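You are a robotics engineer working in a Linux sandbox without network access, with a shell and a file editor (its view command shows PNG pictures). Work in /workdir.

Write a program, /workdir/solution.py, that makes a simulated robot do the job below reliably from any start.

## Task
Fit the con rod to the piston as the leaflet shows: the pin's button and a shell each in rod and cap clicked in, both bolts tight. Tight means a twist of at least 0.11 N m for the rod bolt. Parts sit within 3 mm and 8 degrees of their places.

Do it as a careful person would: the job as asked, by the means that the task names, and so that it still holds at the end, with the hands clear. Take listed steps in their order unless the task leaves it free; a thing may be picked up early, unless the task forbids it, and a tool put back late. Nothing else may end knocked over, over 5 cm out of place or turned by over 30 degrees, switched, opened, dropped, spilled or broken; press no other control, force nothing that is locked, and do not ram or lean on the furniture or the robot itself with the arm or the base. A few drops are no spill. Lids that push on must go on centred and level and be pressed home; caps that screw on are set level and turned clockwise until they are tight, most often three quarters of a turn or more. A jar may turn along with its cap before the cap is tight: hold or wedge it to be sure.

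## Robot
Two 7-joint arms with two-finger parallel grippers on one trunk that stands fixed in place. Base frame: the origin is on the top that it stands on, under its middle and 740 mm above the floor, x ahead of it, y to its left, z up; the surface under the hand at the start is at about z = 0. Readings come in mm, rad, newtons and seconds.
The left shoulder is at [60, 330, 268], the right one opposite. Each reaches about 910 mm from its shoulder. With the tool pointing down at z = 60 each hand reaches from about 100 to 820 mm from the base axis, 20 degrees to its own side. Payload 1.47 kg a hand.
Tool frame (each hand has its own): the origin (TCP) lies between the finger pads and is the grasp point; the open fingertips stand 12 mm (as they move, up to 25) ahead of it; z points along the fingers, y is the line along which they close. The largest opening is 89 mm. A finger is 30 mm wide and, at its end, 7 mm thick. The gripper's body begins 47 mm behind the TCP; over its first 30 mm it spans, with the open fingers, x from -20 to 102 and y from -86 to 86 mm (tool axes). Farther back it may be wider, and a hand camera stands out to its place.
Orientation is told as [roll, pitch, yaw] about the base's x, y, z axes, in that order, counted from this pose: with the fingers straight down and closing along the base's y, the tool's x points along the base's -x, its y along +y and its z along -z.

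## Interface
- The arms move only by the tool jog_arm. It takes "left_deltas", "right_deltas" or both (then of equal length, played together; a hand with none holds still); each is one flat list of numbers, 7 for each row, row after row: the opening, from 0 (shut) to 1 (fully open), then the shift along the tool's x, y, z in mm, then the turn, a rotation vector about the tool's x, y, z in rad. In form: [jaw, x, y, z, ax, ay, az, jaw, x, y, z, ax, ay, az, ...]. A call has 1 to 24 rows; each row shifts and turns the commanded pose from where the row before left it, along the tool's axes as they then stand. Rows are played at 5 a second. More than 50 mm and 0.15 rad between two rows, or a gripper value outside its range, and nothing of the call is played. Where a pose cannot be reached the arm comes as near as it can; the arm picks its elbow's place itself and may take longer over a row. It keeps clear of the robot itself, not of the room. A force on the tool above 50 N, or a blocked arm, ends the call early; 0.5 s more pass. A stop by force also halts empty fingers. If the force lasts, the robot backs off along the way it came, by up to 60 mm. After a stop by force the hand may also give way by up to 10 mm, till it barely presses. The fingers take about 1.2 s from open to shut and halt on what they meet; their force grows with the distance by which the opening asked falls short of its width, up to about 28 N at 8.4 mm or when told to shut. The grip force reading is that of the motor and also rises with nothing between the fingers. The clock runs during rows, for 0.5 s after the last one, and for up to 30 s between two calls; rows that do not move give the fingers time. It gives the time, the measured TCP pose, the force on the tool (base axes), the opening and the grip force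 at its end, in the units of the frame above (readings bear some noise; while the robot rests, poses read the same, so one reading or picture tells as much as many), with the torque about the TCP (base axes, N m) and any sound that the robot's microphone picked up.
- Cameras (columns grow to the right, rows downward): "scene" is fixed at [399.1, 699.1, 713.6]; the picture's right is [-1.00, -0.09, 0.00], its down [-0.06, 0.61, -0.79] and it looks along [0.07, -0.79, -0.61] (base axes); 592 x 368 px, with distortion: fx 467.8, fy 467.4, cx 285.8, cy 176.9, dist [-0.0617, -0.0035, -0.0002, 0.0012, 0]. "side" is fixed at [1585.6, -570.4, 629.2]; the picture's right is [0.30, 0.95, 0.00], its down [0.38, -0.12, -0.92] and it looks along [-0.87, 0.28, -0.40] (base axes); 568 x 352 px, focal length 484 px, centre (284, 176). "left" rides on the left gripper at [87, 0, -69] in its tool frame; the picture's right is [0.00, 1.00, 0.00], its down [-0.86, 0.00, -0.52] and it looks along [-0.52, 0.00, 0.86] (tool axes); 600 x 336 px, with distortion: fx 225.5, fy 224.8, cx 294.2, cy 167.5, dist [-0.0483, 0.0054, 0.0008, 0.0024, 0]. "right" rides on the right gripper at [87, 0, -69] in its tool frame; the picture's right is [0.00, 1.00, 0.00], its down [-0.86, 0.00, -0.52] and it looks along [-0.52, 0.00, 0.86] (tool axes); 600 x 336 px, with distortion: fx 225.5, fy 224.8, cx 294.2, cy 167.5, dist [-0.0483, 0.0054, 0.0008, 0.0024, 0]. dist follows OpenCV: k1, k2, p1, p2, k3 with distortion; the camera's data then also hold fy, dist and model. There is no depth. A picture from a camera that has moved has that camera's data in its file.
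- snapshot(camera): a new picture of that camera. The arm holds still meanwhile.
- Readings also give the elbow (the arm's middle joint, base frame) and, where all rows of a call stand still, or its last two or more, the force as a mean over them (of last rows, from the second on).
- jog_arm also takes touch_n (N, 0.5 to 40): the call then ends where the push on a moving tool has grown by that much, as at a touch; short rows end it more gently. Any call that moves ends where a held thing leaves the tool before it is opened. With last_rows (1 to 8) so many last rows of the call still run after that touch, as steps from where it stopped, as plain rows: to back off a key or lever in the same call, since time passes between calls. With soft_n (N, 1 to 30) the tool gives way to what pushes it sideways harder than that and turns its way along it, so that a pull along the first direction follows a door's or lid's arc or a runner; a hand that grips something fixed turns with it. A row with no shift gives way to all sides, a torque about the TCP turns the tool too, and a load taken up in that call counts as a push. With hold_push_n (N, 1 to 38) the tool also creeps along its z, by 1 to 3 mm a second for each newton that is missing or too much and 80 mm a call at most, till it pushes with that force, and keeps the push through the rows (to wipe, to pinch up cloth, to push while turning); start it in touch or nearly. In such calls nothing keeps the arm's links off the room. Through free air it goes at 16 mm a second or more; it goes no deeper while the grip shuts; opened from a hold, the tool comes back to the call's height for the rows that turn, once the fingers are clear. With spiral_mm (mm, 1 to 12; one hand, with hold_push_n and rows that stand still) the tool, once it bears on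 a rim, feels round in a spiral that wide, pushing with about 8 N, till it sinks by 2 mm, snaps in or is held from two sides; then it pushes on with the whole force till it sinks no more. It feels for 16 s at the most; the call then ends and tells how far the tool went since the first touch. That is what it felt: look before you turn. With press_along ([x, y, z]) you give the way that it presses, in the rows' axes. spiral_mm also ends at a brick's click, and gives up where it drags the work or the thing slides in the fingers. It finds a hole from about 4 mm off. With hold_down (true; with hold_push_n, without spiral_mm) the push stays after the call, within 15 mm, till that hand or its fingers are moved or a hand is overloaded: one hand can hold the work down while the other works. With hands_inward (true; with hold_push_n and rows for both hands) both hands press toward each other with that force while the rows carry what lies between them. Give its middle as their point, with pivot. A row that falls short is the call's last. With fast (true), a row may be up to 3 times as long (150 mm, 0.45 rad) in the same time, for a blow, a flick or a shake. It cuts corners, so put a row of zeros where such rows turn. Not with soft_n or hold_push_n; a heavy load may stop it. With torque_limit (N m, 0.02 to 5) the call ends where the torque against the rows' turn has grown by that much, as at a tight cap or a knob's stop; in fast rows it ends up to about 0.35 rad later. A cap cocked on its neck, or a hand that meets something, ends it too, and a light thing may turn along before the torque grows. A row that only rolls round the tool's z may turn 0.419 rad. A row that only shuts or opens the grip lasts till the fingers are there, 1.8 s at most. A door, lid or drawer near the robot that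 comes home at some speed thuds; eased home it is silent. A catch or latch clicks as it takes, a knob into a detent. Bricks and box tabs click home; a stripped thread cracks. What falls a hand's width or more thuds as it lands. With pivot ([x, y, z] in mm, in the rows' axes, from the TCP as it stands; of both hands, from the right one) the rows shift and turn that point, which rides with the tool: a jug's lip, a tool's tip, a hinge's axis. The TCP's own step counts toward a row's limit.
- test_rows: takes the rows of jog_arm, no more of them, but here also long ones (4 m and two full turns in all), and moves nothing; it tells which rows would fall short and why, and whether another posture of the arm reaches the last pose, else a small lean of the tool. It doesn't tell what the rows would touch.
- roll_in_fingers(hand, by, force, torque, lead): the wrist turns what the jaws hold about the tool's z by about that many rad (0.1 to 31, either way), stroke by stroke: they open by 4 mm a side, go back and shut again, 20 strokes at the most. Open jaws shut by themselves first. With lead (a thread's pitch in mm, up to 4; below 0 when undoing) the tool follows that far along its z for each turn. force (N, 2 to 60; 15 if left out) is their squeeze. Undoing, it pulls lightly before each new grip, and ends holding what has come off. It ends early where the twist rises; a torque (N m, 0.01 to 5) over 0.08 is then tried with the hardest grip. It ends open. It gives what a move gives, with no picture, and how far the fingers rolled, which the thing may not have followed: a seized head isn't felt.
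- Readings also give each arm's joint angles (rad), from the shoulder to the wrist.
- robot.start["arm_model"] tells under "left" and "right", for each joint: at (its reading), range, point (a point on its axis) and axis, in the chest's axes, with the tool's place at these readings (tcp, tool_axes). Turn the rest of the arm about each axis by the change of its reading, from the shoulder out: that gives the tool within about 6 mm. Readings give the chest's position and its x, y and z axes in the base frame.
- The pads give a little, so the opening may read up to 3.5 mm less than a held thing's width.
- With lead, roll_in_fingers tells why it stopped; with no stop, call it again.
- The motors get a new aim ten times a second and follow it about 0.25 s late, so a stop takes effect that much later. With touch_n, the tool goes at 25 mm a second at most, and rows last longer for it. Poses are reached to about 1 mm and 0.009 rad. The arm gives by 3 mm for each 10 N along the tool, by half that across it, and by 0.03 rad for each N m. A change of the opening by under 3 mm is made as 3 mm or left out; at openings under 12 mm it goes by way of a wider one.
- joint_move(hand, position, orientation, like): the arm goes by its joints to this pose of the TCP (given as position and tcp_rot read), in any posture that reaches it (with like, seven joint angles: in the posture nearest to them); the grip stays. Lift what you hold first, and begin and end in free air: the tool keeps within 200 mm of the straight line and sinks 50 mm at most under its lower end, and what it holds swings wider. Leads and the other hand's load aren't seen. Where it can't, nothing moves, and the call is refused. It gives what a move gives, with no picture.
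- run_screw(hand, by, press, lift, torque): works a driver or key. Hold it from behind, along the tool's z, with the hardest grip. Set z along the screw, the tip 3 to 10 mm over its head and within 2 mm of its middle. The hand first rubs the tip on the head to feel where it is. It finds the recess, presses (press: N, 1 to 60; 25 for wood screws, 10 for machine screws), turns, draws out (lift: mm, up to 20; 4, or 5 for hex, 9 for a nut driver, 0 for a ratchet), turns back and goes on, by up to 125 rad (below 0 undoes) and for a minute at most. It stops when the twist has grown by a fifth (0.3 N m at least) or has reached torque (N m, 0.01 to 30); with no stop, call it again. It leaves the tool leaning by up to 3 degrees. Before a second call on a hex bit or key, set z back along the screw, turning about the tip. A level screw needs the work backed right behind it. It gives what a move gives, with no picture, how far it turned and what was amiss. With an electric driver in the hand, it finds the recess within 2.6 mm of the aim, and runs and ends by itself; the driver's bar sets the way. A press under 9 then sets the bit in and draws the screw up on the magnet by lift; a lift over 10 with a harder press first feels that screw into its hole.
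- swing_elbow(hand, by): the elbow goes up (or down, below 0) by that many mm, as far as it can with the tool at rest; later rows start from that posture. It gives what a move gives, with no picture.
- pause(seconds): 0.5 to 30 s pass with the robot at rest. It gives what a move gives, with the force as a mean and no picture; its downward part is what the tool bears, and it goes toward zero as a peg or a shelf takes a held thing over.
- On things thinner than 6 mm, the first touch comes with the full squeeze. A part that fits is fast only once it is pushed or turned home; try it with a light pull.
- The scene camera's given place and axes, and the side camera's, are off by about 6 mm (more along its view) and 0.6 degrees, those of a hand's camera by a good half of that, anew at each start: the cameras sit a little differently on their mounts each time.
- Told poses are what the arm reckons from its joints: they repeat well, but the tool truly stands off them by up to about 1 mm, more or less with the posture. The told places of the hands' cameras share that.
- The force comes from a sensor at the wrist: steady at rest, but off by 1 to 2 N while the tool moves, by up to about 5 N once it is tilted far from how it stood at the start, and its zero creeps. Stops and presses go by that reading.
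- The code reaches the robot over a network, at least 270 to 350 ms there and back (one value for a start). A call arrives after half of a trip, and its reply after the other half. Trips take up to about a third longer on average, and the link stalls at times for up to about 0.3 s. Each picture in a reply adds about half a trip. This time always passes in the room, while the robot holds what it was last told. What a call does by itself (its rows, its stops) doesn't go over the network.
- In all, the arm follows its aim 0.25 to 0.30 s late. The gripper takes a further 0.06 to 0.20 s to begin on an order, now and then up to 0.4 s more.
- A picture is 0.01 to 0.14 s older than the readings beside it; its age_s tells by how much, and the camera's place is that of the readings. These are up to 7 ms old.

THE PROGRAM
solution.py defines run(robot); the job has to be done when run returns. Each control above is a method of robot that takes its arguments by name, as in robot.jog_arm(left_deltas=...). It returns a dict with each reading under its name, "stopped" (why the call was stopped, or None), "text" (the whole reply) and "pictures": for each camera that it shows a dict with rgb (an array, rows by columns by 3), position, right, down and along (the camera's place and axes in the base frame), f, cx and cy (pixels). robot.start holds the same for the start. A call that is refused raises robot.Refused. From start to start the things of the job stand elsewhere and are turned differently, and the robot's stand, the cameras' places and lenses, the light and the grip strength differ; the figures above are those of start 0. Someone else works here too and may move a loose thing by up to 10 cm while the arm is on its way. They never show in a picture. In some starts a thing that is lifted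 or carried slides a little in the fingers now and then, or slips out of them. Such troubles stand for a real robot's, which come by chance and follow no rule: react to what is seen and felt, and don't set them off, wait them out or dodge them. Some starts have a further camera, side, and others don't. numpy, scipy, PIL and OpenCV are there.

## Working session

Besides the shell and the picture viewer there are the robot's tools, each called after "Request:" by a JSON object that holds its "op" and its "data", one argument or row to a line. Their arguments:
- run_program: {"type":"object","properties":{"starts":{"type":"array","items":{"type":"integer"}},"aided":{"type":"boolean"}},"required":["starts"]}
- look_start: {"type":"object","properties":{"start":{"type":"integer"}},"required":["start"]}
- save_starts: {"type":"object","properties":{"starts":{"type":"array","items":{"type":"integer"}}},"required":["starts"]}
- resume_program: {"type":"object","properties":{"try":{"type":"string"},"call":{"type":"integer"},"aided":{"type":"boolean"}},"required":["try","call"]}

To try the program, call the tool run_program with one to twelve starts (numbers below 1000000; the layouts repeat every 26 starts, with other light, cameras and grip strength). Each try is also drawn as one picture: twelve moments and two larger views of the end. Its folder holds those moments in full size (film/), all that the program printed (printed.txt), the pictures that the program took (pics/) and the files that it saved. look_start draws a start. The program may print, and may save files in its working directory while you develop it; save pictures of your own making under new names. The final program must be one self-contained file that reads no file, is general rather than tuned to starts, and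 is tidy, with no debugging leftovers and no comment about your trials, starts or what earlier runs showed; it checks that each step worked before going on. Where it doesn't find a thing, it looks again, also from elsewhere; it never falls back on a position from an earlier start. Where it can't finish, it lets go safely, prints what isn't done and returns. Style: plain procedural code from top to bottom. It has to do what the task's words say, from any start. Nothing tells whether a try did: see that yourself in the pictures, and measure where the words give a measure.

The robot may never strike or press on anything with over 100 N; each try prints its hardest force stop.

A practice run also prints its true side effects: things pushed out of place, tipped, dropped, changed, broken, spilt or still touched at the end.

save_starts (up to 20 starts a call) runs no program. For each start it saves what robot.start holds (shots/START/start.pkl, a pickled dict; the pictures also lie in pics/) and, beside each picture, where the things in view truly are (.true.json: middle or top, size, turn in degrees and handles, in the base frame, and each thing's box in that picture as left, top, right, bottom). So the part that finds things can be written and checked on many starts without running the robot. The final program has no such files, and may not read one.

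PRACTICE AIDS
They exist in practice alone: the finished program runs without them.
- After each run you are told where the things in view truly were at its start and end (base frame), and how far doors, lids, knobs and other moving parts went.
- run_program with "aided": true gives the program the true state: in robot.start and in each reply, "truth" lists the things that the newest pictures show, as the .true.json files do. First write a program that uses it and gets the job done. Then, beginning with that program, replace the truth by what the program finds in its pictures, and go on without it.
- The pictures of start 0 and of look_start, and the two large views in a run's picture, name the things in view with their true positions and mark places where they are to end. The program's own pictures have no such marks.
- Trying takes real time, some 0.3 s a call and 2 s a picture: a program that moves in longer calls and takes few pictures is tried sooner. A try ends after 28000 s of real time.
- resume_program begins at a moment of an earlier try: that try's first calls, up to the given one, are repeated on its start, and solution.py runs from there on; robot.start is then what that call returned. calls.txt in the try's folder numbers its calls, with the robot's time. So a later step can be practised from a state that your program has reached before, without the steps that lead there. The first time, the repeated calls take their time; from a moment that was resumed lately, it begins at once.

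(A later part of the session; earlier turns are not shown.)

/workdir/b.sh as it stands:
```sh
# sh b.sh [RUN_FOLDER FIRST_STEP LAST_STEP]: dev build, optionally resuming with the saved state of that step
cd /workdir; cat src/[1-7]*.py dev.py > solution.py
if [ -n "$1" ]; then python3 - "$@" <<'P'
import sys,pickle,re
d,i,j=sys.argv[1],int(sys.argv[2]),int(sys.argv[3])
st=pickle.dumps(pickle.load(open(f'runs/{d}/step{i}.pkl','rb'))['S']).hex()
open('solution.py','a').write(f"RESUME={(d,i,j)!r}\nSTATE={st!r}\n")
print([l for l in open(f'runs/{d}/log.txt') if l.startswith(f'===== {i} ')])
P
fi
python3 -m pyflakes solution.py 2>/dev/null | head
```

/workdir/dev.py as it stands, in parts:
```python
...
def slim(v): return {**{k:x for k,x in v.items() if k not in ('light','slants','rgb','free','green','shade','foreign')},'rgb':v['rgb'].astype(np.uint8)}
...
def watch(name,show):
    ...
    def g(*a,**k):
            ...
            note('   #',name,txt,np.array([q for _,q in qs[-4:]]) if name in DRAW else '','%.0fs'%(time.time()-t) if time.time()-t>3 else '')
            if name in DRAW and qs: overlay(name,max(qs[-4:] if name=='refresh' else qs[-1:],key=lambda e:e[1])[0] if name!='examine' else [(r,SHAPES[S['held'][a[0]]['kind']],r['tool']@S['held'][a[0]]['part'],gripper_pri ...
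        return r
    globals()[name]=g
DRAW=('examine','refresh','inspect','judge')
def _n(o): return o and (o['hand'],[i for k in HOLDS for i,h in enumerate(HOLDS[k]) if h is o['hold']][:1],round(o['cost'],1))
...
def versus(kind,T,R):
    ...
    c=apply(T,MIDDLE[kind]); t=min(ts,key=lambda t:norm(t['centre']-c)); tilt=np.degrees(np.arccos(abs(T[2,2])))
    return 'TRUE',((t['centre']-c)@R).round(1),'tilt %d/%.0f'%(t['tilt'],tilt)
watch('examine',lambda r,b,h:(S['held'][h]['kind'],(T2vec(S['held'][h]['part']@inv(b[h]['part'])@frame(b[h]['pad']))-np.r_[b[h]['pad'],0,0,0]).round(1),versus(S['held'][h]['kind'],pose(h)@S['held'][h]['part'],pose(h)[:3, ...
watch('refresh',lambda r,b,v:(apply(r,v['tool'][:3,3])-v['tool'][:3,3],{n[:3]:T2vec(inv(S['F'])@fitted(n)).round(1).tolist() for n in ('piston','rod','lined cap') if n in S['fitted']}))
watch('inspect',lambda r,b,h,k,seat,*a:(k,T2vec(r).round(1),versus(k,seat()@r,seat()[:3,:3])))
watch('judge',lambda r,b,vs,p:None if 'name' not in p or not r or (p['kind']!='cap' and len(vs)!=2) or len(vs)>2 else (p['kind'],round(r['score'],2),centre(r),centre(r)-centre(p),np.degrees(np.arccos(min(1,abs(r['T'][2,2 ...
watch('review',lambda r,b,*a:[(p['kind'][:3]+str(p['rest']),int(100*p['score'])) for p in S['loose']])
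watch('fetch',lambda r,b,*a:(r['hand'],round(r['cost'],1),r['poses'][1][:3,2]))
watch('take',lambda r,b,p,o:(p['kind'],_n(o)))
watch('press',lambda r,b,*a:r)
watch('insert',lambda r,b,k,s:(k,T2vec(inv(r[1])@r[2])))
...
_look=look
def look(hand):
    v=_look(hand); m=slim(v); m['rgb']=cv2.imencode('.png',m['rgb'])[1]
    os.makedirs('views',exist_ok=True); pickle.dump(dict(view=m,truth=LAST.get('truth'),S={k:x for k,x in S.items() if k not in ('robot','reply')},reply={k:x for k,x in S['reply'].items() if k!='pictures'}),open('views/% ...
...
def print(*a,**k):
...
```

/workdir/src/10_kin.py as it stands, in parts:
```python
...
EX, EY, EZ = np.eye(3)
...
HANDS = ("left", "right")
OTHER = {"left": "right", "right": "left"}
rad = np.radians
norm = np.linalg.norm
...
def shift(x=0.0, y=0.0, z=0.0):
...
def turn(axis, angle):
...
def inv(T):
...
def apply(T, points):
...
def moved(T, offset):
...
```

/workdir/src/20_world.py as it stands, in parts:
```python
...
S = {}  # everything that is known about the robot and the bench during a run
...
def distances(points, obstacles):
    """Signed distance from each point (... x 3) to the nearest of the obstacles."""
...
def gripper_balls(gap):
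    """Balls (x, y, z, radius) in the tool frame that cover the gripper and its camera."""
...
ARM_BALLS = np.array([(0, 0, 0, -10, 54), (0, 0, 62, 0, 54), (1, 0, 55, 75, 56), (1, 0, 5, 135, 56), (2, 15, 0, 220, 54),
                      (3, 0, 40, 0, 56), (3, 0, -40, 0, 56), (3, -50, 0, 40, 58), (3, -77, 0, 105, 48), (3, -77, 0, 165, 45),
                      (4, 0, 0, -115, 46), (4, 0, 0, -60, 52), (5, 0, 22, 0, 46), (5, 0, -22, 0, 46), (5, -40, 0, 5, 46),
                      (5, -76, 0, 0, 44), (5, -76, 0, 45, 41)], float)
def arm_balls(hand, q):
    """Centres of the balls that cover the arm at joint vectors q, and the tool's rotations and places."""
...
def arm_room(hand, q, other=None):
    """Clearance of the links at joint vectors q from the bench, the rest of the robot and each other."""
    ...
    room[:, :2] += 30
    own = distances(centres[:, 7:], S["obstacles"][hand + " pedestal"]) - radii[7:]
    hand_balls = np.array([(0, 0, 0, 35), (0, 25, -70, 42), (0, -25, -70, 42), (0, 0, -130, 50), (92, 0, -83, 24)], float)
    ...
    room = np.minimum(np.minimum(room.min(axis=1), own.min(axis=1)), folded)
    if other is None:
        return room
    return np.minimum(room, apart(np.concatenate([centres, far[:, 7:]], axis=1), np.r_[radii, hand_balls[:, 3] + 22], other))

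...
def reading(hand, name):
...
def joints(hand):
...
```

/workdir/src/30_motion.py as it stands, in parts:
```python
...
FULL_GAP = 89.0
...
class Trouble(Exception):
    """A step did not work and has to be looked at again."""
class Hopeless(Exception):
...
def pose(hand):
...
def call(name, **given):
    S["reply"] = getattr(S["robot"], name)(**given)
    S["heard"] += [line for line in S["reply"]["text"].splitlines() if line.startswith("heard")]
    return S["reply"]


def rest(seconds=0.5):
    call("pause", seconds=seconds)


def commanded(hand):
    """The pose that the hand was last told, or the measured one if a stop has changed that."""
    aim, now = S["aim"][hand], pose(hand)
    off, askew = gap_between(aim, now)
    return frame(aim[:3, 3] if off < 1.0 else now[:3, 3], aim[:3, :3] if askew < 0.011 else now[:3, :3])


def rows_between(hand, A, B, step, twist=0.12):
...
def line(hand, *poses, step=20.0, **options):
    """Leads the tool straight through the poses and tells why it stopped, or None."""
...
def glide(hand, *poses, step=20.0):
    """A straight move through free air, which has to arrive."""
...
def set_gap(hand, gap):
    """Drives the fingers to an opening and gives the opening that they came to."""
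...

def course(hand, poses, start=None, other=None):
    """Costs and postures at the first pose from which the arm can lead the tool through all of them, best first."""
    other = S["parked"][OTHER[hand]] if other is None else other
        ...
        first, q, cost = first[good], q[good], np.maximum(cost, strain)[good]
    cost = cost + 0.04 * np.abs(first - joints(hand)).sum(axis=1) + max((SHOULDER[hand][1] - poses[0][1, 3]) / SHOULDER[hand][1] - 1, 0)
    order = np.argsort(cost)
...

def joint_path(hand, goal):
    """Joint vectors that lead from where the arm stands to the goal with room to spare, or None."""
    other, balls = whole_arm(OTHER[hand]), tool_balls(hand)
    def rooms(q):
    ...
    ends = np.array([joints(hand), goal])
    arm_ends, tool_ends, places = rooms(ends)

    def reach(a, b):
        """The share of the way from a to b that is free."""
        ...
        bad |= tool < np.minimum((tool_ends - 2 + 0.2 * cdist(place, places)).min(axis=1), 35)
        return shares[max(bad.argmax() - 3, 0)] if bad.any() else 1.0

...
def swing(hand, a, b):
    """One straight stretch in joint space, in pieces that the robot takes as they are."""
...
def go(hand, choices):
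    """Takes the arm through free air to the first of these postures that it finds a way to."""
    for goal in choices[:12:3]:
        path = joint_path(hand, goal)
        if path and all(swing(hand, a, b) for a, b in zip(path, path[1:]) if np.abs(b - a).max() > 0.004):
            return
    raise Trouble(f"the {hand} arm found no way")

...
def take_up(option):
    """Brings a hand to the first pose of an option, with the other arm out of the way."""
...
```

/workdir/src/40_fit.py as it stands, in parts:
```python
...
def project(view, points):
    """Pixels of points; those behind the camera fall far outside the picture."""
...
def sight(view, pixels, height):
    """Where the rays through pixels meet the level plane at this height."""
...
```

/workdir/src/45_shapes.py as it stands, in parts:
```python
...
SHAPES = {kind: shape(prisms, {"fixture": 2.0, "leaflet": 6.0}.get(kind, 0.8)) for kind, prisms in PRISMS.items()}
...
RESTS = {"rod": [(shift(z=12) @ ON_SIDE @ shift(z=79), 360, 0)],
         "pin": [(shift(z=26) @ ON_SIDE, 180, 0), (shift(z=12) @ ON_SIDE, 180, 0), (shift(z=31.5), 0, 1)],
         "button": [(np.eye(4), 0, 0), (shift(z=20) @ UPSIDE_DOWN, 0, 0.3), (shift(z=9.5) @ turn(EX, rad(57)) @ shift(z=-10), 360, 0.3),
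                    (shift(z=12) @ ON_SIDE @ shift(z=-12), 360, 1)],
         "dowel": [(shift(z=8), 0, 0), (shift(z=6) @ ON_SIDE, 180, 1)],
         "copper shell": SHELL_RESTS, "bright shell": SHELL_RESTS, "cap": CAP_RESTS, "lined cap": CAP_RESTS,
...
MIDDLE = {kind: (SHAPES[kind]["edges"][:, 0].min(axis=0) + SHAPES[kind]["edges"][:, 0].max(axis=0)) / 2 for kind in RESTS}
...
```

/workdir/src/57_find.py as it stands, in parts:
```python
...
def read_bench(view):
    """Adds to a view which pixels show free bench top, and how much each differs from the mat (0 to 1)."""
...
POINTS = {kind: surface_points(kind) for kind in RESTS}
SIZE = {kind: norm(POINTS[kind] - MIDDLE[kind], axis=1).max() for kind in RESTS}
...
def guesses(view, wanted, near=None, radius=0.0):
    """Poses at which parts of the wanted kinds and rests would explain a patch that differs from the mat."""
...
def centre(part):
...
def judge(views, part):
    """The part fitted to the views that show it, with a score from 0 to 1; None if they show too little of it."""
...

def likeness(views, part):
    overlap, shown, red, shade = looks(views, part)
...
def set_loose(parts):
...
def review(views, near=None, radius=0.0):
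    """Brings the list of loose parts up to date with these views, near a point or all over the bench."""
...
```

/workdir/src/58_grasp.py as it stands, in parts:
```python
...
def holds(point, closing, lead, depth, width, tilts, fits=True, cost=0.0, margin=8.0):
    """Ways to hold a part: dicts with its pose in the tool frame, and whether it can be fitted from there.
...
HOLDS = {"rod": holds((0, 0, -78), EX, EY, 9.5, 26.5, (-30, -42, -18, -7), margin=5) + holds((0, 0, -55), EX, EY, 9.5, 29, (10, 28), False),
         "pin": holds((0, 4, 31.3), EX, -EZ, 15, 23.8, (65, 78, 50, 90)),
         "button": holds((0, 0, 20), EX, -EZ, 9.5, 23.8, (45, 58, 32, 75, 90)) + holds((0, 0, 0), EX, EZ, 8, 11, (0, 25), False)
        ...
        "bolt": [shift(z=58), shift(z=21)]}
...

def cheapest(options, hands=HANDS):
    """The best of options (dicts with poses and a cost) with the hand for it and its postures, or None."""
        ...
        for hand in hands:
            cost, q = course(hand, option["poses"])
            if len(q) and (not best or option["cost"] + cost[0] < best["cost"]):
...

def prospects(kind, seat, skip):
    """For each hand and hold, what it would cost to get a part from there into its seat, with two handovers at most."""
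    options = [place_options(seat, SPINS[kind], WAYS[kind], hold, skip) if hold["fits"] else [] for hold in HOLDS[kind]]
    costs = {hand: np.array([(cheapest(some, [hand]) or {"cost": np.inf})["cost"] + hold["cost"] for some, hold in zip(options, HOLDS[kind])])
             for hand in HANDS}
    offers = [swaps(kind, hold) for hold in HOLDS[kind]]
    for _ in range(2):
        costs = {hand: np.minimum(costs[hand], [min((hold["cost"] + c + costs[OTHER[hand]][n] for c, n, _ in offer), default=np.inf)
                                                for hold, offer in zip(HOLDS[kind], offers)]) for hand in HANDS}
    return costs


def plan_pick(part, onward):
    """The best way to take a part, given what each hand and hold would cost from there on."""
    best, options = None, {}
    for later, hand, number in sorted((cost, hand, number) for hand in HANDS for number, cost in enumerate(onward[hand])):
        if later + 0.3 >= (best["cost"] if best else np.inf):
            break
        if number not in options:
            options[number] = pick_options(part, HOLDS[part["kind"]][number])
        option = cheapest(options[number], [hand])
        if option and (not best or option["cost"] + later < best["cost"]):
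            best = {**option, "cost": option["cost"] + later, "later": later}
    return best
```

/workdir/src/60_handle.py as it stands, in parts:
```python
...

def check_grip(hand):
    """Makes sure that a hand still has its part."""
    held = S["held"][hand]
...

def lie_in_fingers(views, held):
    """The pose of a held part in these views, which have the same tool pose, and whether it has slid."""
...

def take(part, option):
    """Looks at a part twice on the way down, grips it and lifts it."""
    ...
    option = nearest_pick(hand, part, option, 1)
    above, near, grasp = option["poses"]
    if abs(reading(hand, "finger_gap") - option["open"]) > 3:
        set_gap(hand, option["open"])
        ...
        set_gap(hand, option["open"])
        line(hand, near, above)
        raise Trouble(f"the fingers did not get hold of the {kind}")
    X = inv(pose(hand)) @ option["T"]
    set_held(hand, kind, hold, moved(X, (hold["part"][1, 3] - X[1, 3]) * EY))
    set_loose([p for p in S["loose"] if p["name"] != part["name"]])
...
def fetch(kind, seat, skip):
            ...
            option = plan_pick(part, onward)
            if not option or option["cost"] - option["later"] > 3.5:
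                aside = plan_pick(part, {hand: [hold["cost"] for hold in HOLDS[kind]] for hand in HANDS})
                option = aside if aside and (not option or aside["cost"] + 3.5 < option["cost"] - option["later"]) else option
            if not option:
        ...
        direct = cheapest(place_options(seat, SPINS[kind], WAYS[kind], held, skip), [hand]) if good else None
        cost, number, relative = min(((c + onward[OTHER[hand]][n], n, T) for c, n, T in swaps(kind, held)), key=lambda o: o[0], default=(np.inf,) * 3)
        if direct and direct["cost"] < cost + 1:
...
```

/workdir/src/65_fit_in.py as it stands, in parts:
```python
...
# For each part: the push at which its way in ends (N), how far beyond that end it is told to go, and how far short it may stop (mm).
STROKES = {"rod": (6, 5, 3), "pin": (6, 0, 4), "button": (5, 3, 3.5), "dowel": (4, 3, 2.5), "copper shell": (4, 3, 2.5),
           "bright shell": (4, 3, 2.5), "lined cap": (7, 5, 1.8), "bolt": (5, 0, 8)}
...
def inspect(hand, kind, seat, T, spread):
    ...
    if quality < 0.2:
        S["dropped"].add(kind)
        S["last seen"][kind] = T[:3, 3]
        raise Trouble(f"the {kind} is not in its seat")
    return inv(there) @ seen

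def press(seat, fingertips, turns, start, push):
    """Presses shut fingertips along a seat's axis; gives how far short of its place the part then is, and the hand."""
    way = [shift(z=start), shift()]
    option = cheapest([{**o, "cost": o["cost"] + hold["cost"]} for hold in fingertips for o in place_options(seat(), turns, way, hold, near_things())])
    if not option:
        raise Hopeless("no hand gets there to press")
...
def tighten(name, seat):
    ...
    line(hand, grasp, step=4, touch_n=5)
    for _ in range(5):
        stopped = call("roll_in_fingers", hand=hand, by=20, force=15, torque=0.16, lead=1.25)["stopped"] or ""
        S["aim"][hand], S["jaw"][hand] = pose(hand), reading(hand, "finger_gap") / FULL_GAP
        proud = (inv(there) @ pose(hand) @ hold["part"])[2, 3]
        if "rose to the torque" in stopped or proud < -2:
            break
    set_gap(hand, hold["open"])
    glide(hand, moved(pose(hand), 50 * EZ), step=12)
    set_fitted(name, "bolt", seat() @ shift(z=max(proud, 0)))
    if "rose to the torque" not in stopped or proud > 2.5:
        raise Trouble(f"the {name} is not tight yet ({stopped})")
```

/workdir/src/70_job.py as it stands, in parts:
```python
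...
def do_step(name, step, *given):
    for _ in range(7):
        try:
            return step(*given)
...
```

View /workdir/v/a.png

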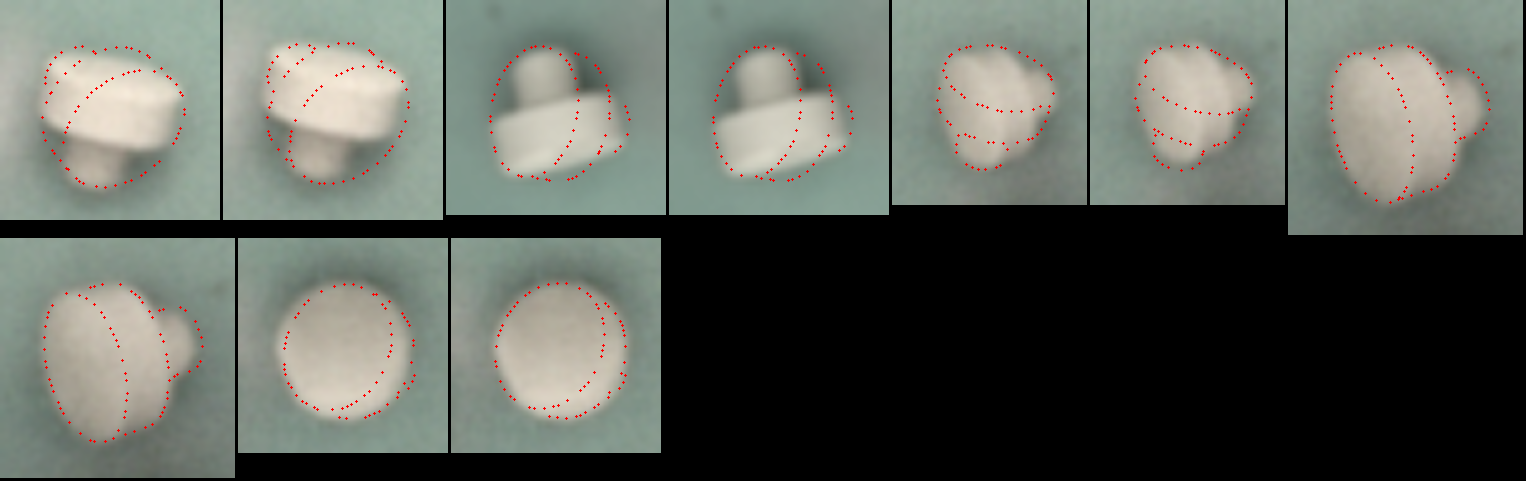

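```bash
cd /workdir && python3 - <<'E'
import sys; sys.path.insert(0,'tools')
from sub import sub
# grip check after every call
sub('30_motion.py','''    S["heard"] += [line for line in S["reply"]["text"].splitlines() if line.startswith("heard")]
    return S["reply"]
''','''    S["heard"] += [line for line in S["reply"]["text"].splitlines() if line.startswith("heard")]
    for hand, held in list(S["held"].items()):
        if reading(hand, "finger_gap") < held["width"] - 7:
            del S["held"][hand]
            S["aim"][hand] = pose(hand)
            lose(held["kind"], apply(pose(hand) @ held["part"], MIDDLE[held["kind"]]))
            raise Trouble(f"the {held['kind']} has left the fingers")
    return S["reply"]


def lose(kind, place):
    """Notes that a part has to be looked for around a place, lying any way."""
    S["dropped"].add(kind)
    S["last seen"][kind] = place
''')
s=open('src/60_handle.py').read()
a=s.index('def check_grip'); b=s.index('def lie_in_fingers')
s=s[:a]+s[b:]; s=s.replace('    check_grip(hand)\n','')
open('src/60_handle.py','w').write(s)
sub('65_fit_in.py','        check_grip(hand)\n','')
sub('65_fit_in.py','''        S["dropped"].add(kind)
        S["last seen"][kind] = T[:3, 3]
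''','''        lose(kind, T[:3, 3])
''')
sub('65_fit_in.py','"rod": (6, 5, 3)','"rod": (6, 5, 9)')
# travel costs
sub('30_motion.py','def course(hand, poses, start=None, other=None):\n    """Costs and postures at the first pose from which the arm can lead the tool through all of them, best first."""',
'''def travel(q, goal):
    """A measure of the joints' way from postures to a goal."""
    return np.abs(q - goal) @ [1, 1, 1, 1, 0.7, 0.8, 0.3]


def course(hand, poses, start=None, other=None, toward=None):
    """Costs and postures at the first pose from which the arm can lead the tool through all of them, best first.

    Ways with a part in the hand count most: the way here if it has one, or the way on toward a posture."""''')
sub('30_motion.py','''    cost = cost + 0.04 * np.abs(first - joints(hand)).sum(axis=1) + max(''','''    cost += (0.15 if hand in S["held"] else 0.04) * travel(first, joints(hand)) + (0 if toward is None else 0.15 * travel(first, toward))
    cost += max(''')
sub('58_grasp.py','def cheapest(options, hands=HANDS):','def cheapest(options, hands=HANDS, toward=None):')
sub('58_grasp.py','cost, q = course(hand, option["poses"])','cost, q = course(hand, option["poses"], toward=toward)')
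s=open('src/58_grasp.py').read()
a=s.index('def prospects')
s=s[:a]+'''def prospects(kind, seat, skip):
    """For each hand and hold, what it would cost to get a part from there into its seat, with two handovers at most,
    and the posture for that if it needs none."""
    found = {}
    for number, hold in enumerate(HOLDS[kind]):
        options = place_options(seat, SPINS[kind], WAYS[kind], hold, skip) if hold["fits"] else []
        for hand in HANDS:
            best = cheapest(options, [hand])
            found[hand, number] = (best["cost"] + hold["cost"], best["postures"][0]) if best else (np.inf, None)
    offers = [swaps(kind, hold) for hold in HOLDS[kind]]
    for _ in range(2):
        found = {(hand, number): min([found[hand, number]] + [(HOLDS[kind][number]["cost"] + cost + found[OTHER[hand], other][0], None)
                                                              for cost, other, _ in offers[number]], key=lambda entry: entry[0])
                 for hand, number in found}
    return found


def plan_pick(part, onward):
    """The best way to take a part, given the prospects from there on."""
    best, options = None, {}
    for (hand, number), (later, toward) in sorted(onward.items(), key=lambda entry: entry[1][0]):
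        if later + 0.5 >= (best["cost"] if best else np.inf):
            break
        if number not in options:
            options[number] = pick_options(part, HOLDS[part["kind"]][number])
        option = cheapest(options[number], [hand], toward)
        if option and (not best or option["cost"] + later < best["cost"]):
            best = {**option, "cost": option["cost"] + later, "later": later}
    return best
'''
open('src/58_grasp.py','w').write(s)
sub('60_handle.py','{hand: [hold["cost"] for hold in HOLDS[kind]] for hand in HANDS}','{(hand, number): (HOLDS[kind][number]["cost"], None) for hand, number in onward}')
sub('60_handle.py','onward[OTHER[hand]][n]','onward[OTHER[hand], n][0]')
sub('60_handle.py','option["cost"] - option["later"] > 3.5','option["cost"] - option["later"] > 4.5')
sub('60_handle.py','aside["cost"] + 3.5 <','aside["cost"] + 4.5 <')
# carry low and over the bench
sub('30_motion.py','''def joint_path(hand, goal):
    """Joint vectors that lead from where the arm stands to the goal with room to spare, or None."""''','''def joint_path(hand, goal, leeway):
    """Joint vectors that lead from where the arm stands to the goal with room to spare, or None.

    The tool rises by no more than the leeway above the higher end, and keeps well over the bench if that is small."""''')
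sub('30_motion.py','''    arm_ends, tool_ends, places = rooms(ends)
''','''    arm_ends, tool_ends, places = rooms(ends)
    edge = min(apply(inv(S["F"]), places)[:, 1].min() - 25, -100 - leeway / 2)
''')
sub('30_motion.py','''        return shares[max(bad.argmax()''','''        bad |= (place[:, 2] > places[:, 2].max() + leeway) | (apply(inv(S["F"]), place)[:, 1] < edge)
        return shares[max(bad.argmax()''')
sub('30_motion.py','''    for goal in choices[:12:3]:
        path = joint_path(hand, goal)
        if path and all(swing(hand, a, b) for a, b in zip(path, path[1:]) if np.abs(b - a).max() > 0.004):
            return
''','''    for leeway in (130, 260, 2000) if hand in S["held"] else (2000,):
        for goal in choices[:12:3]:
            path = joint_path(hand, goal, leeway)
            if path and all(swing(hand, a, b) for a, b in zip(path, path[1:]) if np.abs(b - a).max() > 0.004):
                return
''')
# close identification
sub('57_find.py','def likeness(views, part):','''def identify(views, part):
    """Like judge, but unless the part fits very well as it is, it is tried in all the ways that it can lie."""
    best = judge(views, part)
    if best and best["score"] < 0.45:
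        for rest, (lying, period, _) in enumerate(RESTS[part["kind"]]):
            ahead = (part["T"] @ inv(RESTS[part["kind"]][part["rest"]][0]))[:3, 0]
            for angle in rad(np.arange(0, period or 1, 20 if SIZE[part["kind"]] < 20 else 180)):
                T = turn(EZ, angle + np.arctan2(ahead[1], ahead[0])) @ lying
                middle = apply(T, MIDDLE[part["kind"]])
                there = sight(views[-1], project(views[-1], centre(best)), middle[2])
                guess = {**part, "rest": rest, "T": moved(T, there - middle)}
                other = judge(views, guess) if likeness(views, guess) > best["score"] else None
                best = other if other and other["score"] > best["score"] + 0.02 else best
    return best


def likeness(views, part):''')
s=open('src/60_handle.py').read()
a=s.index('def take(part'); b=s.index('    above, near, grasp = option["poses"]\n    if abs')
s=s[:a]+'''def update(part):
    set_loose([part if other["name"] == part["name"] else other for other in S["loose"]])
    return next(other for other in S["loose"] if other["T"] is part["T"])


def take(part, option):
    """Looks at a part twice on the way down, grips it and lifts it."""
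    kind, hand, hold = part["kind"], take_up(option), option["hold"]
    set_gap(hand, option["open"])
    views = [look(hand)]
    review(views, centre(part), 130)
    part = min((p for p in S["loose"] if p["kind"] == kind), key=lambda p: norm(centre(p) - centre(part)), default=None)
    part = part and update(identify(views, part) or part)
    option = nearest_pick(hand, part, option, 0)
    glide(hand, option["poses"][1])
    views.append(read_bench(look(hand)))
    still = judge(views[1:], part)
    if still and (still["score"] < 0.12 or norm(centre(still) - centre(part)) > 5):
        review(views[1:], centre(part), 130)
        glide(hand, option["poses"][0])
        raise Trouble(f"the {kind} is not where it was")
    part = update(identify(views, part) or part)
    option = nearest_pick(hand, part, option, 1)
'''+s[b:]
s=s.replace('''        line(hand, near, above)
        raise Trouble(f"the fingers did not''','''        line(hand, near, above)
        set_loose([p for p in S["loose"] if p["name"] != part["name"]])
        lose(kind, centre(part))
        raise Trouble(f"the fingers did not''')
open('src/60_handle.py','w').write(s)
# tightening
s=open('src/65_fit_in.py').read()
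a=s.index('    for _ in range(5):\n        stopped = call("roll_in')
s=s[:a]+'''    for _ in range(5):
        reply = call("roll_in_fingers", hand=hand, by=20, force=15, torque=0.16, lead=1.25)
        S["aim"][hand], S["jaw"][hand] = pose(hand), reading(hand, "finger_gap") / FULL_GAP
        tight = "rose to the torque" in (reply["stopped"] or "")
        set_gap(hand, hold["open"])
        if tight:
            break
        proud = max(proud - 3.2, 0)
        line(hand, there @ option["turn"] @ shift(z=proud) @ inv(hold["part"]), step=3, touch_n=5)
    glide(hand, moved(pose(hand), 50 * EZ), step=12)
    proud = press(seat, holds((0, 0, 13.8), EX, -EZ, 0, 0, (0,), margin=0), SPINS["bolt"], 22, 5, [name])[0]
    set_fitted(name, "bolt", seat() @ shift(z=max(proud, 0)))
    if not tight or proud > 2:
        raise Trouble(f"the {name} is not tight yet")
'''
s=s.replace('def press(seat, fingertips, turns, start, push):','def press(seat, fingertips, turns, start, push, touched=()):')
s=s.replace('''for hold in fingertips for o in place_options(seat(), turns, way, hold, near_things())])''','''for hold in fingertips
                       for o in place_options(seat(), turns, way, hold, [*near_things(), *touched])])''')
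open('src/65_fit_in.py','w').write(s)
sub('70_job.py','    for _ in range(7):\n        try','    for _ in range(10):\n        try')
sub('dev.py',"DRAW=('examine','refresh','inspect','judge')","DRAW=('examine','refresh','inspect','identify')")
s=open('dev.py').read()
a=s.index("watch('judge'"); b=s.index("watch('review'")
s=s[:a]+"watch('identify',lambda r,b,vs,p:r and (r['kind'],r['rest'],round(r['score'],2),centre(r).round(),(centre(r)-centre(p)).round(1),versus(r['kind'],r['T'],np.eye(3))))\n"+s[b:]
s=s.replace("if name!='examine' else","if name not in('examine','identify') else [(a[0][-1],SHAPES[r['kind']],r['T'],a[0][-1]['gripper'])] if name=='identify' else")
s=s.replace("    return 'TRUE',((t['centre']-c)@R).round(1),","    return 'TRUE',((t['centre']-c)@R).round(1),")
s=s.replace("versus(S['held'][h]['kind'],pose(h)@S['held'][h]['part'],pose(h)[:3,:3])","versus(S['held'][h]['kind'],LAST['tool']@S['held'][h]['part'],pose(h)[:3,:3])")
s=s.replace("v=_look(hand); m=slim(v);","v=_look(hand); LAST['tool']=v['tool']; m=slim(v);")
s=s.replace("watch('press',lambda r,b,*a:r)","watch('press',lambda r,b,*a:(round(r[0],1),r[1]))")
open('dev.py','w').write(s)
E
grep -n "Trouble\|no way\|REFUSED" runs/024_start0/log.txt | head -12 | cut -c1-200
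cat > tools/t21.py <<'E'
exec(open('/workdir/tools/rv.py').read())
for ns in (['150_right'],['161_left'],['171_right'],['171_right','173_right'],['208_right'],['208_right','210_right']):
    vs=[read_bench(old('024_start0',n,40)) for n in ns]; c=np.array([345,30,9.])
    g=[g for g in guesses(vs[0],[('button',0)],c,10) if norm(centre(g)-c)<25][0]
    t=time.time(); j=identify(vs,g); print(ns,j['rest'],'%.2f'%j['score'],j['T'][:3,2],centre(j),'%.1fs'%(time.time()-t))
E
python3 tools/t21.py
```

```text
32:  joint_move REFUSED it found no way there; nothing moved [-1.62 -1.07 1.06 1.51 -0.29 2.07 2.72] [-2.39 -1.63 0.5  1.09 -0.44 2.85 1.65] [ 317. -142. 446.]
34:  joint_move REFUSED it found no way there; nothing moved [-1.82 -1.11 1.04 1.26 -0.47 2.58 2.51] [-2.39 -1.63 0.5  1.09 -0.44 2.85 1.65] [ 317. -142. 446.]
36:  joint_move REFUSED it found no way there; nothing moved [-2.15 -1.45 0.7  1.19 -0.41 2.68 2. ] [-2.39 -1.63 0.5  1.09 -0.44 2.85 1.65] [ 317. -142. 446.]
38:  joint_move REFUSED it found no way there; nothing moved [-2.3 -1.57 0.55 1.15 -0.41 2.75 1.77] [-2.39 -1.63 0.5  1.09 -0.44 2.85 1.65] [ 317. -142. 446.]
39:  joint_move REFUSED it found no way there; nothing moved [-2.3 -1.57 0.55 1.15 -0.41 2.75 1.77] [-2.34 -1.59 0.54 1.12 -0.43 2.8  1.72] [ 304. -148. 467.]
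42:  joint_move REFUSED it found no way there; nothing moved [-2.37 -0.54 -0.92 1.8  0.08 2.29 0.28] [-2.37 -0.45 -1.14 1.73 0.02 2.37 -0.1 ] [-128. -207. 415.]
44:  joint_move REFUSED it found no way there; nothing moved [-2.36 -0.5 -1.02 1.77 0.05 2.33 0.1 ] [-2.37 -0.45 -1.14 1.73 0.02 2.37 -0.1 ] [-128. -207. 415.]
46:  joint_move REFUSED it found no way there; nothing moved [-2.35 -0.49 -1.09 1.75 0.04 2.35 0.02] [-2.37 -0.45 -1.14 1.73 0.02 2.37 -0.1 ] [-128. -207. 415.]
47:!!! a view is left out: the right arm found no way
['150_right'] 2 0.36 [-0.59  0.56  0.58] [344.09  29.23   9.01] 1.0s
['161_left'] 2 0.35 [-0.63  0.53  0.57] [344.53  27.73   8.73] 1.0s
['171_right'] 2 0.35 [-0.65  0.52  0.56] [345.86  29.7    8.97] 0.9s
['171_right', '173_right'] 2 0.31 [ 0.62 -0.6   0.51] [338.69  35.94   8.9 ] 1.7s
['208_right'] 2 0.45 [-0.54  0.64  0.54] [346.05  29.73   9.78] 0.9s
['208_right', '210_right'] 2 0.51 [-0.41  0.67  0.62] [345.24  29.23   8.95] 1.5s
```

```bash
cd /workdir && python3 - <<'E'
import sys; sys.path.insert(0,'tools')
from sub import sub
s=open('src/57_find.py').read()
a=s.index('def identify'); b=s.index('def likeness')
s=s[:a]+'''def identify(views, part):
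    """Like judge, but unless the part fits very well as it is, it is tried in all the ways that it can lie."""
    kind, best = part["kind"], judge(views, part)
    if not best or best["score"] > 0.45:
        return best
    ahead, target = (best["T"] @ inv(RESTS[kind][part["rest"]][0]))[:3, 0], project(views[-1], apply(best["T"], POINTS[kind])).mean(axis=0)
    for rest, (lying, period, _) in enumerate(RESTS[kind]):
        for angle in rad(np.arange(0, period or 1, 15 if SIZE[kind] < 20 else 180)):
            T = turn(EZ, angle + np.arctan2(ahead[1], ahead[0])) @ lying
            middle = apply(T, POINTS[kind].mean(axis=0))
            guess = {**part, "rest": rest, "T": moved(T, sight(views[-1], target, middle[2]) - middle)}
            other = judge(views, guess) if likeness(views, guess) > best["score"] else None
            best = other if other and other["score"] > best["score"] + 0.02 else best
    return best


'''+s[b:]
open('src/57_find.py','w').write(s)
E
python3 tools/t21.py; cat > tools/t22.py <<'E'
exec(open('/workdir/tools/rv.py').read())
d=pickle.load(open(rdir('024_start0')+'/end.pkl','rb')); S.update(d['S']); S['reply']=d['reply']
def parts(hand,q):
    q=np.array([q]); centres,R,p=arm_balls(hand,q); radii=ARM_BALLS[:,4]
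    g=gripper_balls(89); G=g[:,:3]@R[0].T+p[0]
    gaps=cdist(G,centres[0,:12])-g[:,3:]-radii[:12]; i,j=np.unravel_index(gaps.argmin(),gaps.shape)
    r={n:round(float((distances(centres[0,2:],o)-radii[2:]).min())) for n,o in S['obstacles'].items() if n in('mast','posts','leaflet')}
    print(q[0],'room %.0f'%arm_room(hand,q)[0],'grip-arm %.0f'%gaps.min(),g[i],j,r,'tool-mast %.0f'%(distances(G,S['obstacles']['mast'])-g[:,3]).min())
for q in ([-2.39,-1.63,0.5,1.09,-0.44,2.85,1.65],[-2.34,-1.59,0.54,1.12,-0.43,2.8,1.72],[-2.3,-1.57,0.55,1.15,-0.41,2.75,1.77],[-2.37,-0.45,-1.14,1.73,0.02,2.37,-0.1],[-2.35,-0.49,-1.09,1.75,0.04,2.35,0.02]): parts('right',q)
E
python3 tools/t22.py
```

```text
['150_right'] 2 0.34 [-0.56  0.59  0.59] [343.53  28.52   9.42] 1.3s
['161_left'] 2 0.39 [-0.58  0.57  0.58] [345.29  27.42   9.9 ] 1.3s
['171_right'] 2 0.35 [-0.55  0.62  0.56] [344.89  28.48   9.06] 1.2s
['171_right', '173_right'] 2 0.38 [-0.61  0.58  0.54] [345.59  29.3    9.36] 2.5s
['208_right'] 2 0.44 [-0.45  0.71  0.54] [345.56  29.1    9.54] 1.3s
['208_right', '210_right'] 2 0.49 [-0.38  0.69  0.62] [344.92  29.04   8.93] 2.5s
[-2.39 -1.63  0.5   1.09 -0.44  2.85  1.65] room 17 grip-arm -0 [  0.  73. -68.  10.] 9 {'mast': 142, 'posts': 39, 'leaflet': 68} tool-mast 159
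[-2.34 -1.59  0.54  1.12 -0.43  2.8   1.72] room 19 grip-arm 8 [   0.    0. -160.   41.] 11 {'mast': 142, 'posts': 48, 'leaflet': 81} tool-mast 159
[-2.3  -1.57  0.55  1.15 -0.41  2.75  1.77] room 22 grip-arm 11 [   0.    0. -160.   41.] 11 {'mast': 142, 'posts': 53, 'leaflet': 85} tool-mast 159
[-2.37 -0.45 -1.14  1.73  0.02  2.37 -0.1 ] room 23 grip-arm 33 [   0.    0. -160.   41.] 11 {'mast': 23, 'posts': 142, 'leaflet': 86} tool-mast 94
[-2.35 -0.49 -1.09  1.75  0.04  2.35  0.02] room 30 grip-arm 34 [   0.    0. -160.   41.] 11 {'mast': 30, 'posts': 142, 'leaflet': 87} tool-mast 110
```

```bash
cd /workdir && python3 - <<'E'
import sys; sys.path.insert(0,'tools')
from sub import sub
s=open('src/20_world.py').read()
a=s.index('    own = distances(centres[:, 7:]'); b=s.index('    if other is None:\n        return room')
s=s[:a]+'''    own = np.minimum((distances(centres[:, 7:], S["obstacles"][hand + " pedestal"]) - radii[7:]).min(axis=1),
                     (distances(centres[:, 2:], S["obstacles"]["mast"] + S["obstacles"][OTHER[hand] + " pedestal"]) - radii[2:]).min(axis=1) - 26)
    hand_balls = np.array([(0, 0, 0, 35), (0, 50, -66, 36), (0, -50, -66, 36), (0, 0, -130, 50), (92, 0, -83, 24)], float)
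    far = np.concatenate([centres[:, 10:], p[:, None] + hand_balls[:, :3] @ np.swapaxes(R, 1, 2)], axis=1)
    gaps = norm(far[:, :, None] - centres[:, None, :12], axis=3) - np.r_[radii[10:], hand_balls[:, 3]][:, None] - radii[:12]
    folded = np.minimum(gaps[:, :, :4].min(axis=(1, 2)), gaps[:, 7:, 4:].min(axis=(1, 2)) - 2)
    room = np.minimum(np.minimum(room.min(axis=1), own), folded)
'''+s[b:]
s=s.replace("hand_balls[:, 3] + 22], other","hand_balls[:, 3] + 10], other")
open('src/20_world.py','w').write(s)
E
python3 tools/t22.py | cut -c1-60; sh b.sh; python3 -c "import solution"
```

```text
[-2.39 -1.63  0.5   1.09 -0.44  2.85  1.65] room -5 grip-arm
[-2.34 -1.59  0.54  1.12 -0.43  2.8   1.72] room 4 grip-arm 
[-2.3  -1.57  0.55  1.15 -0.41  2.75  1.77] room 12 grip-arm
[-2.37 -0.45 -1.14  1.73  0.02  2.37 -0.1 ] room -3 grip-arm
[-2.35 -0.49 -1.09  1.75  0.04  2.35  0.02] room 4 grip-arm 
```

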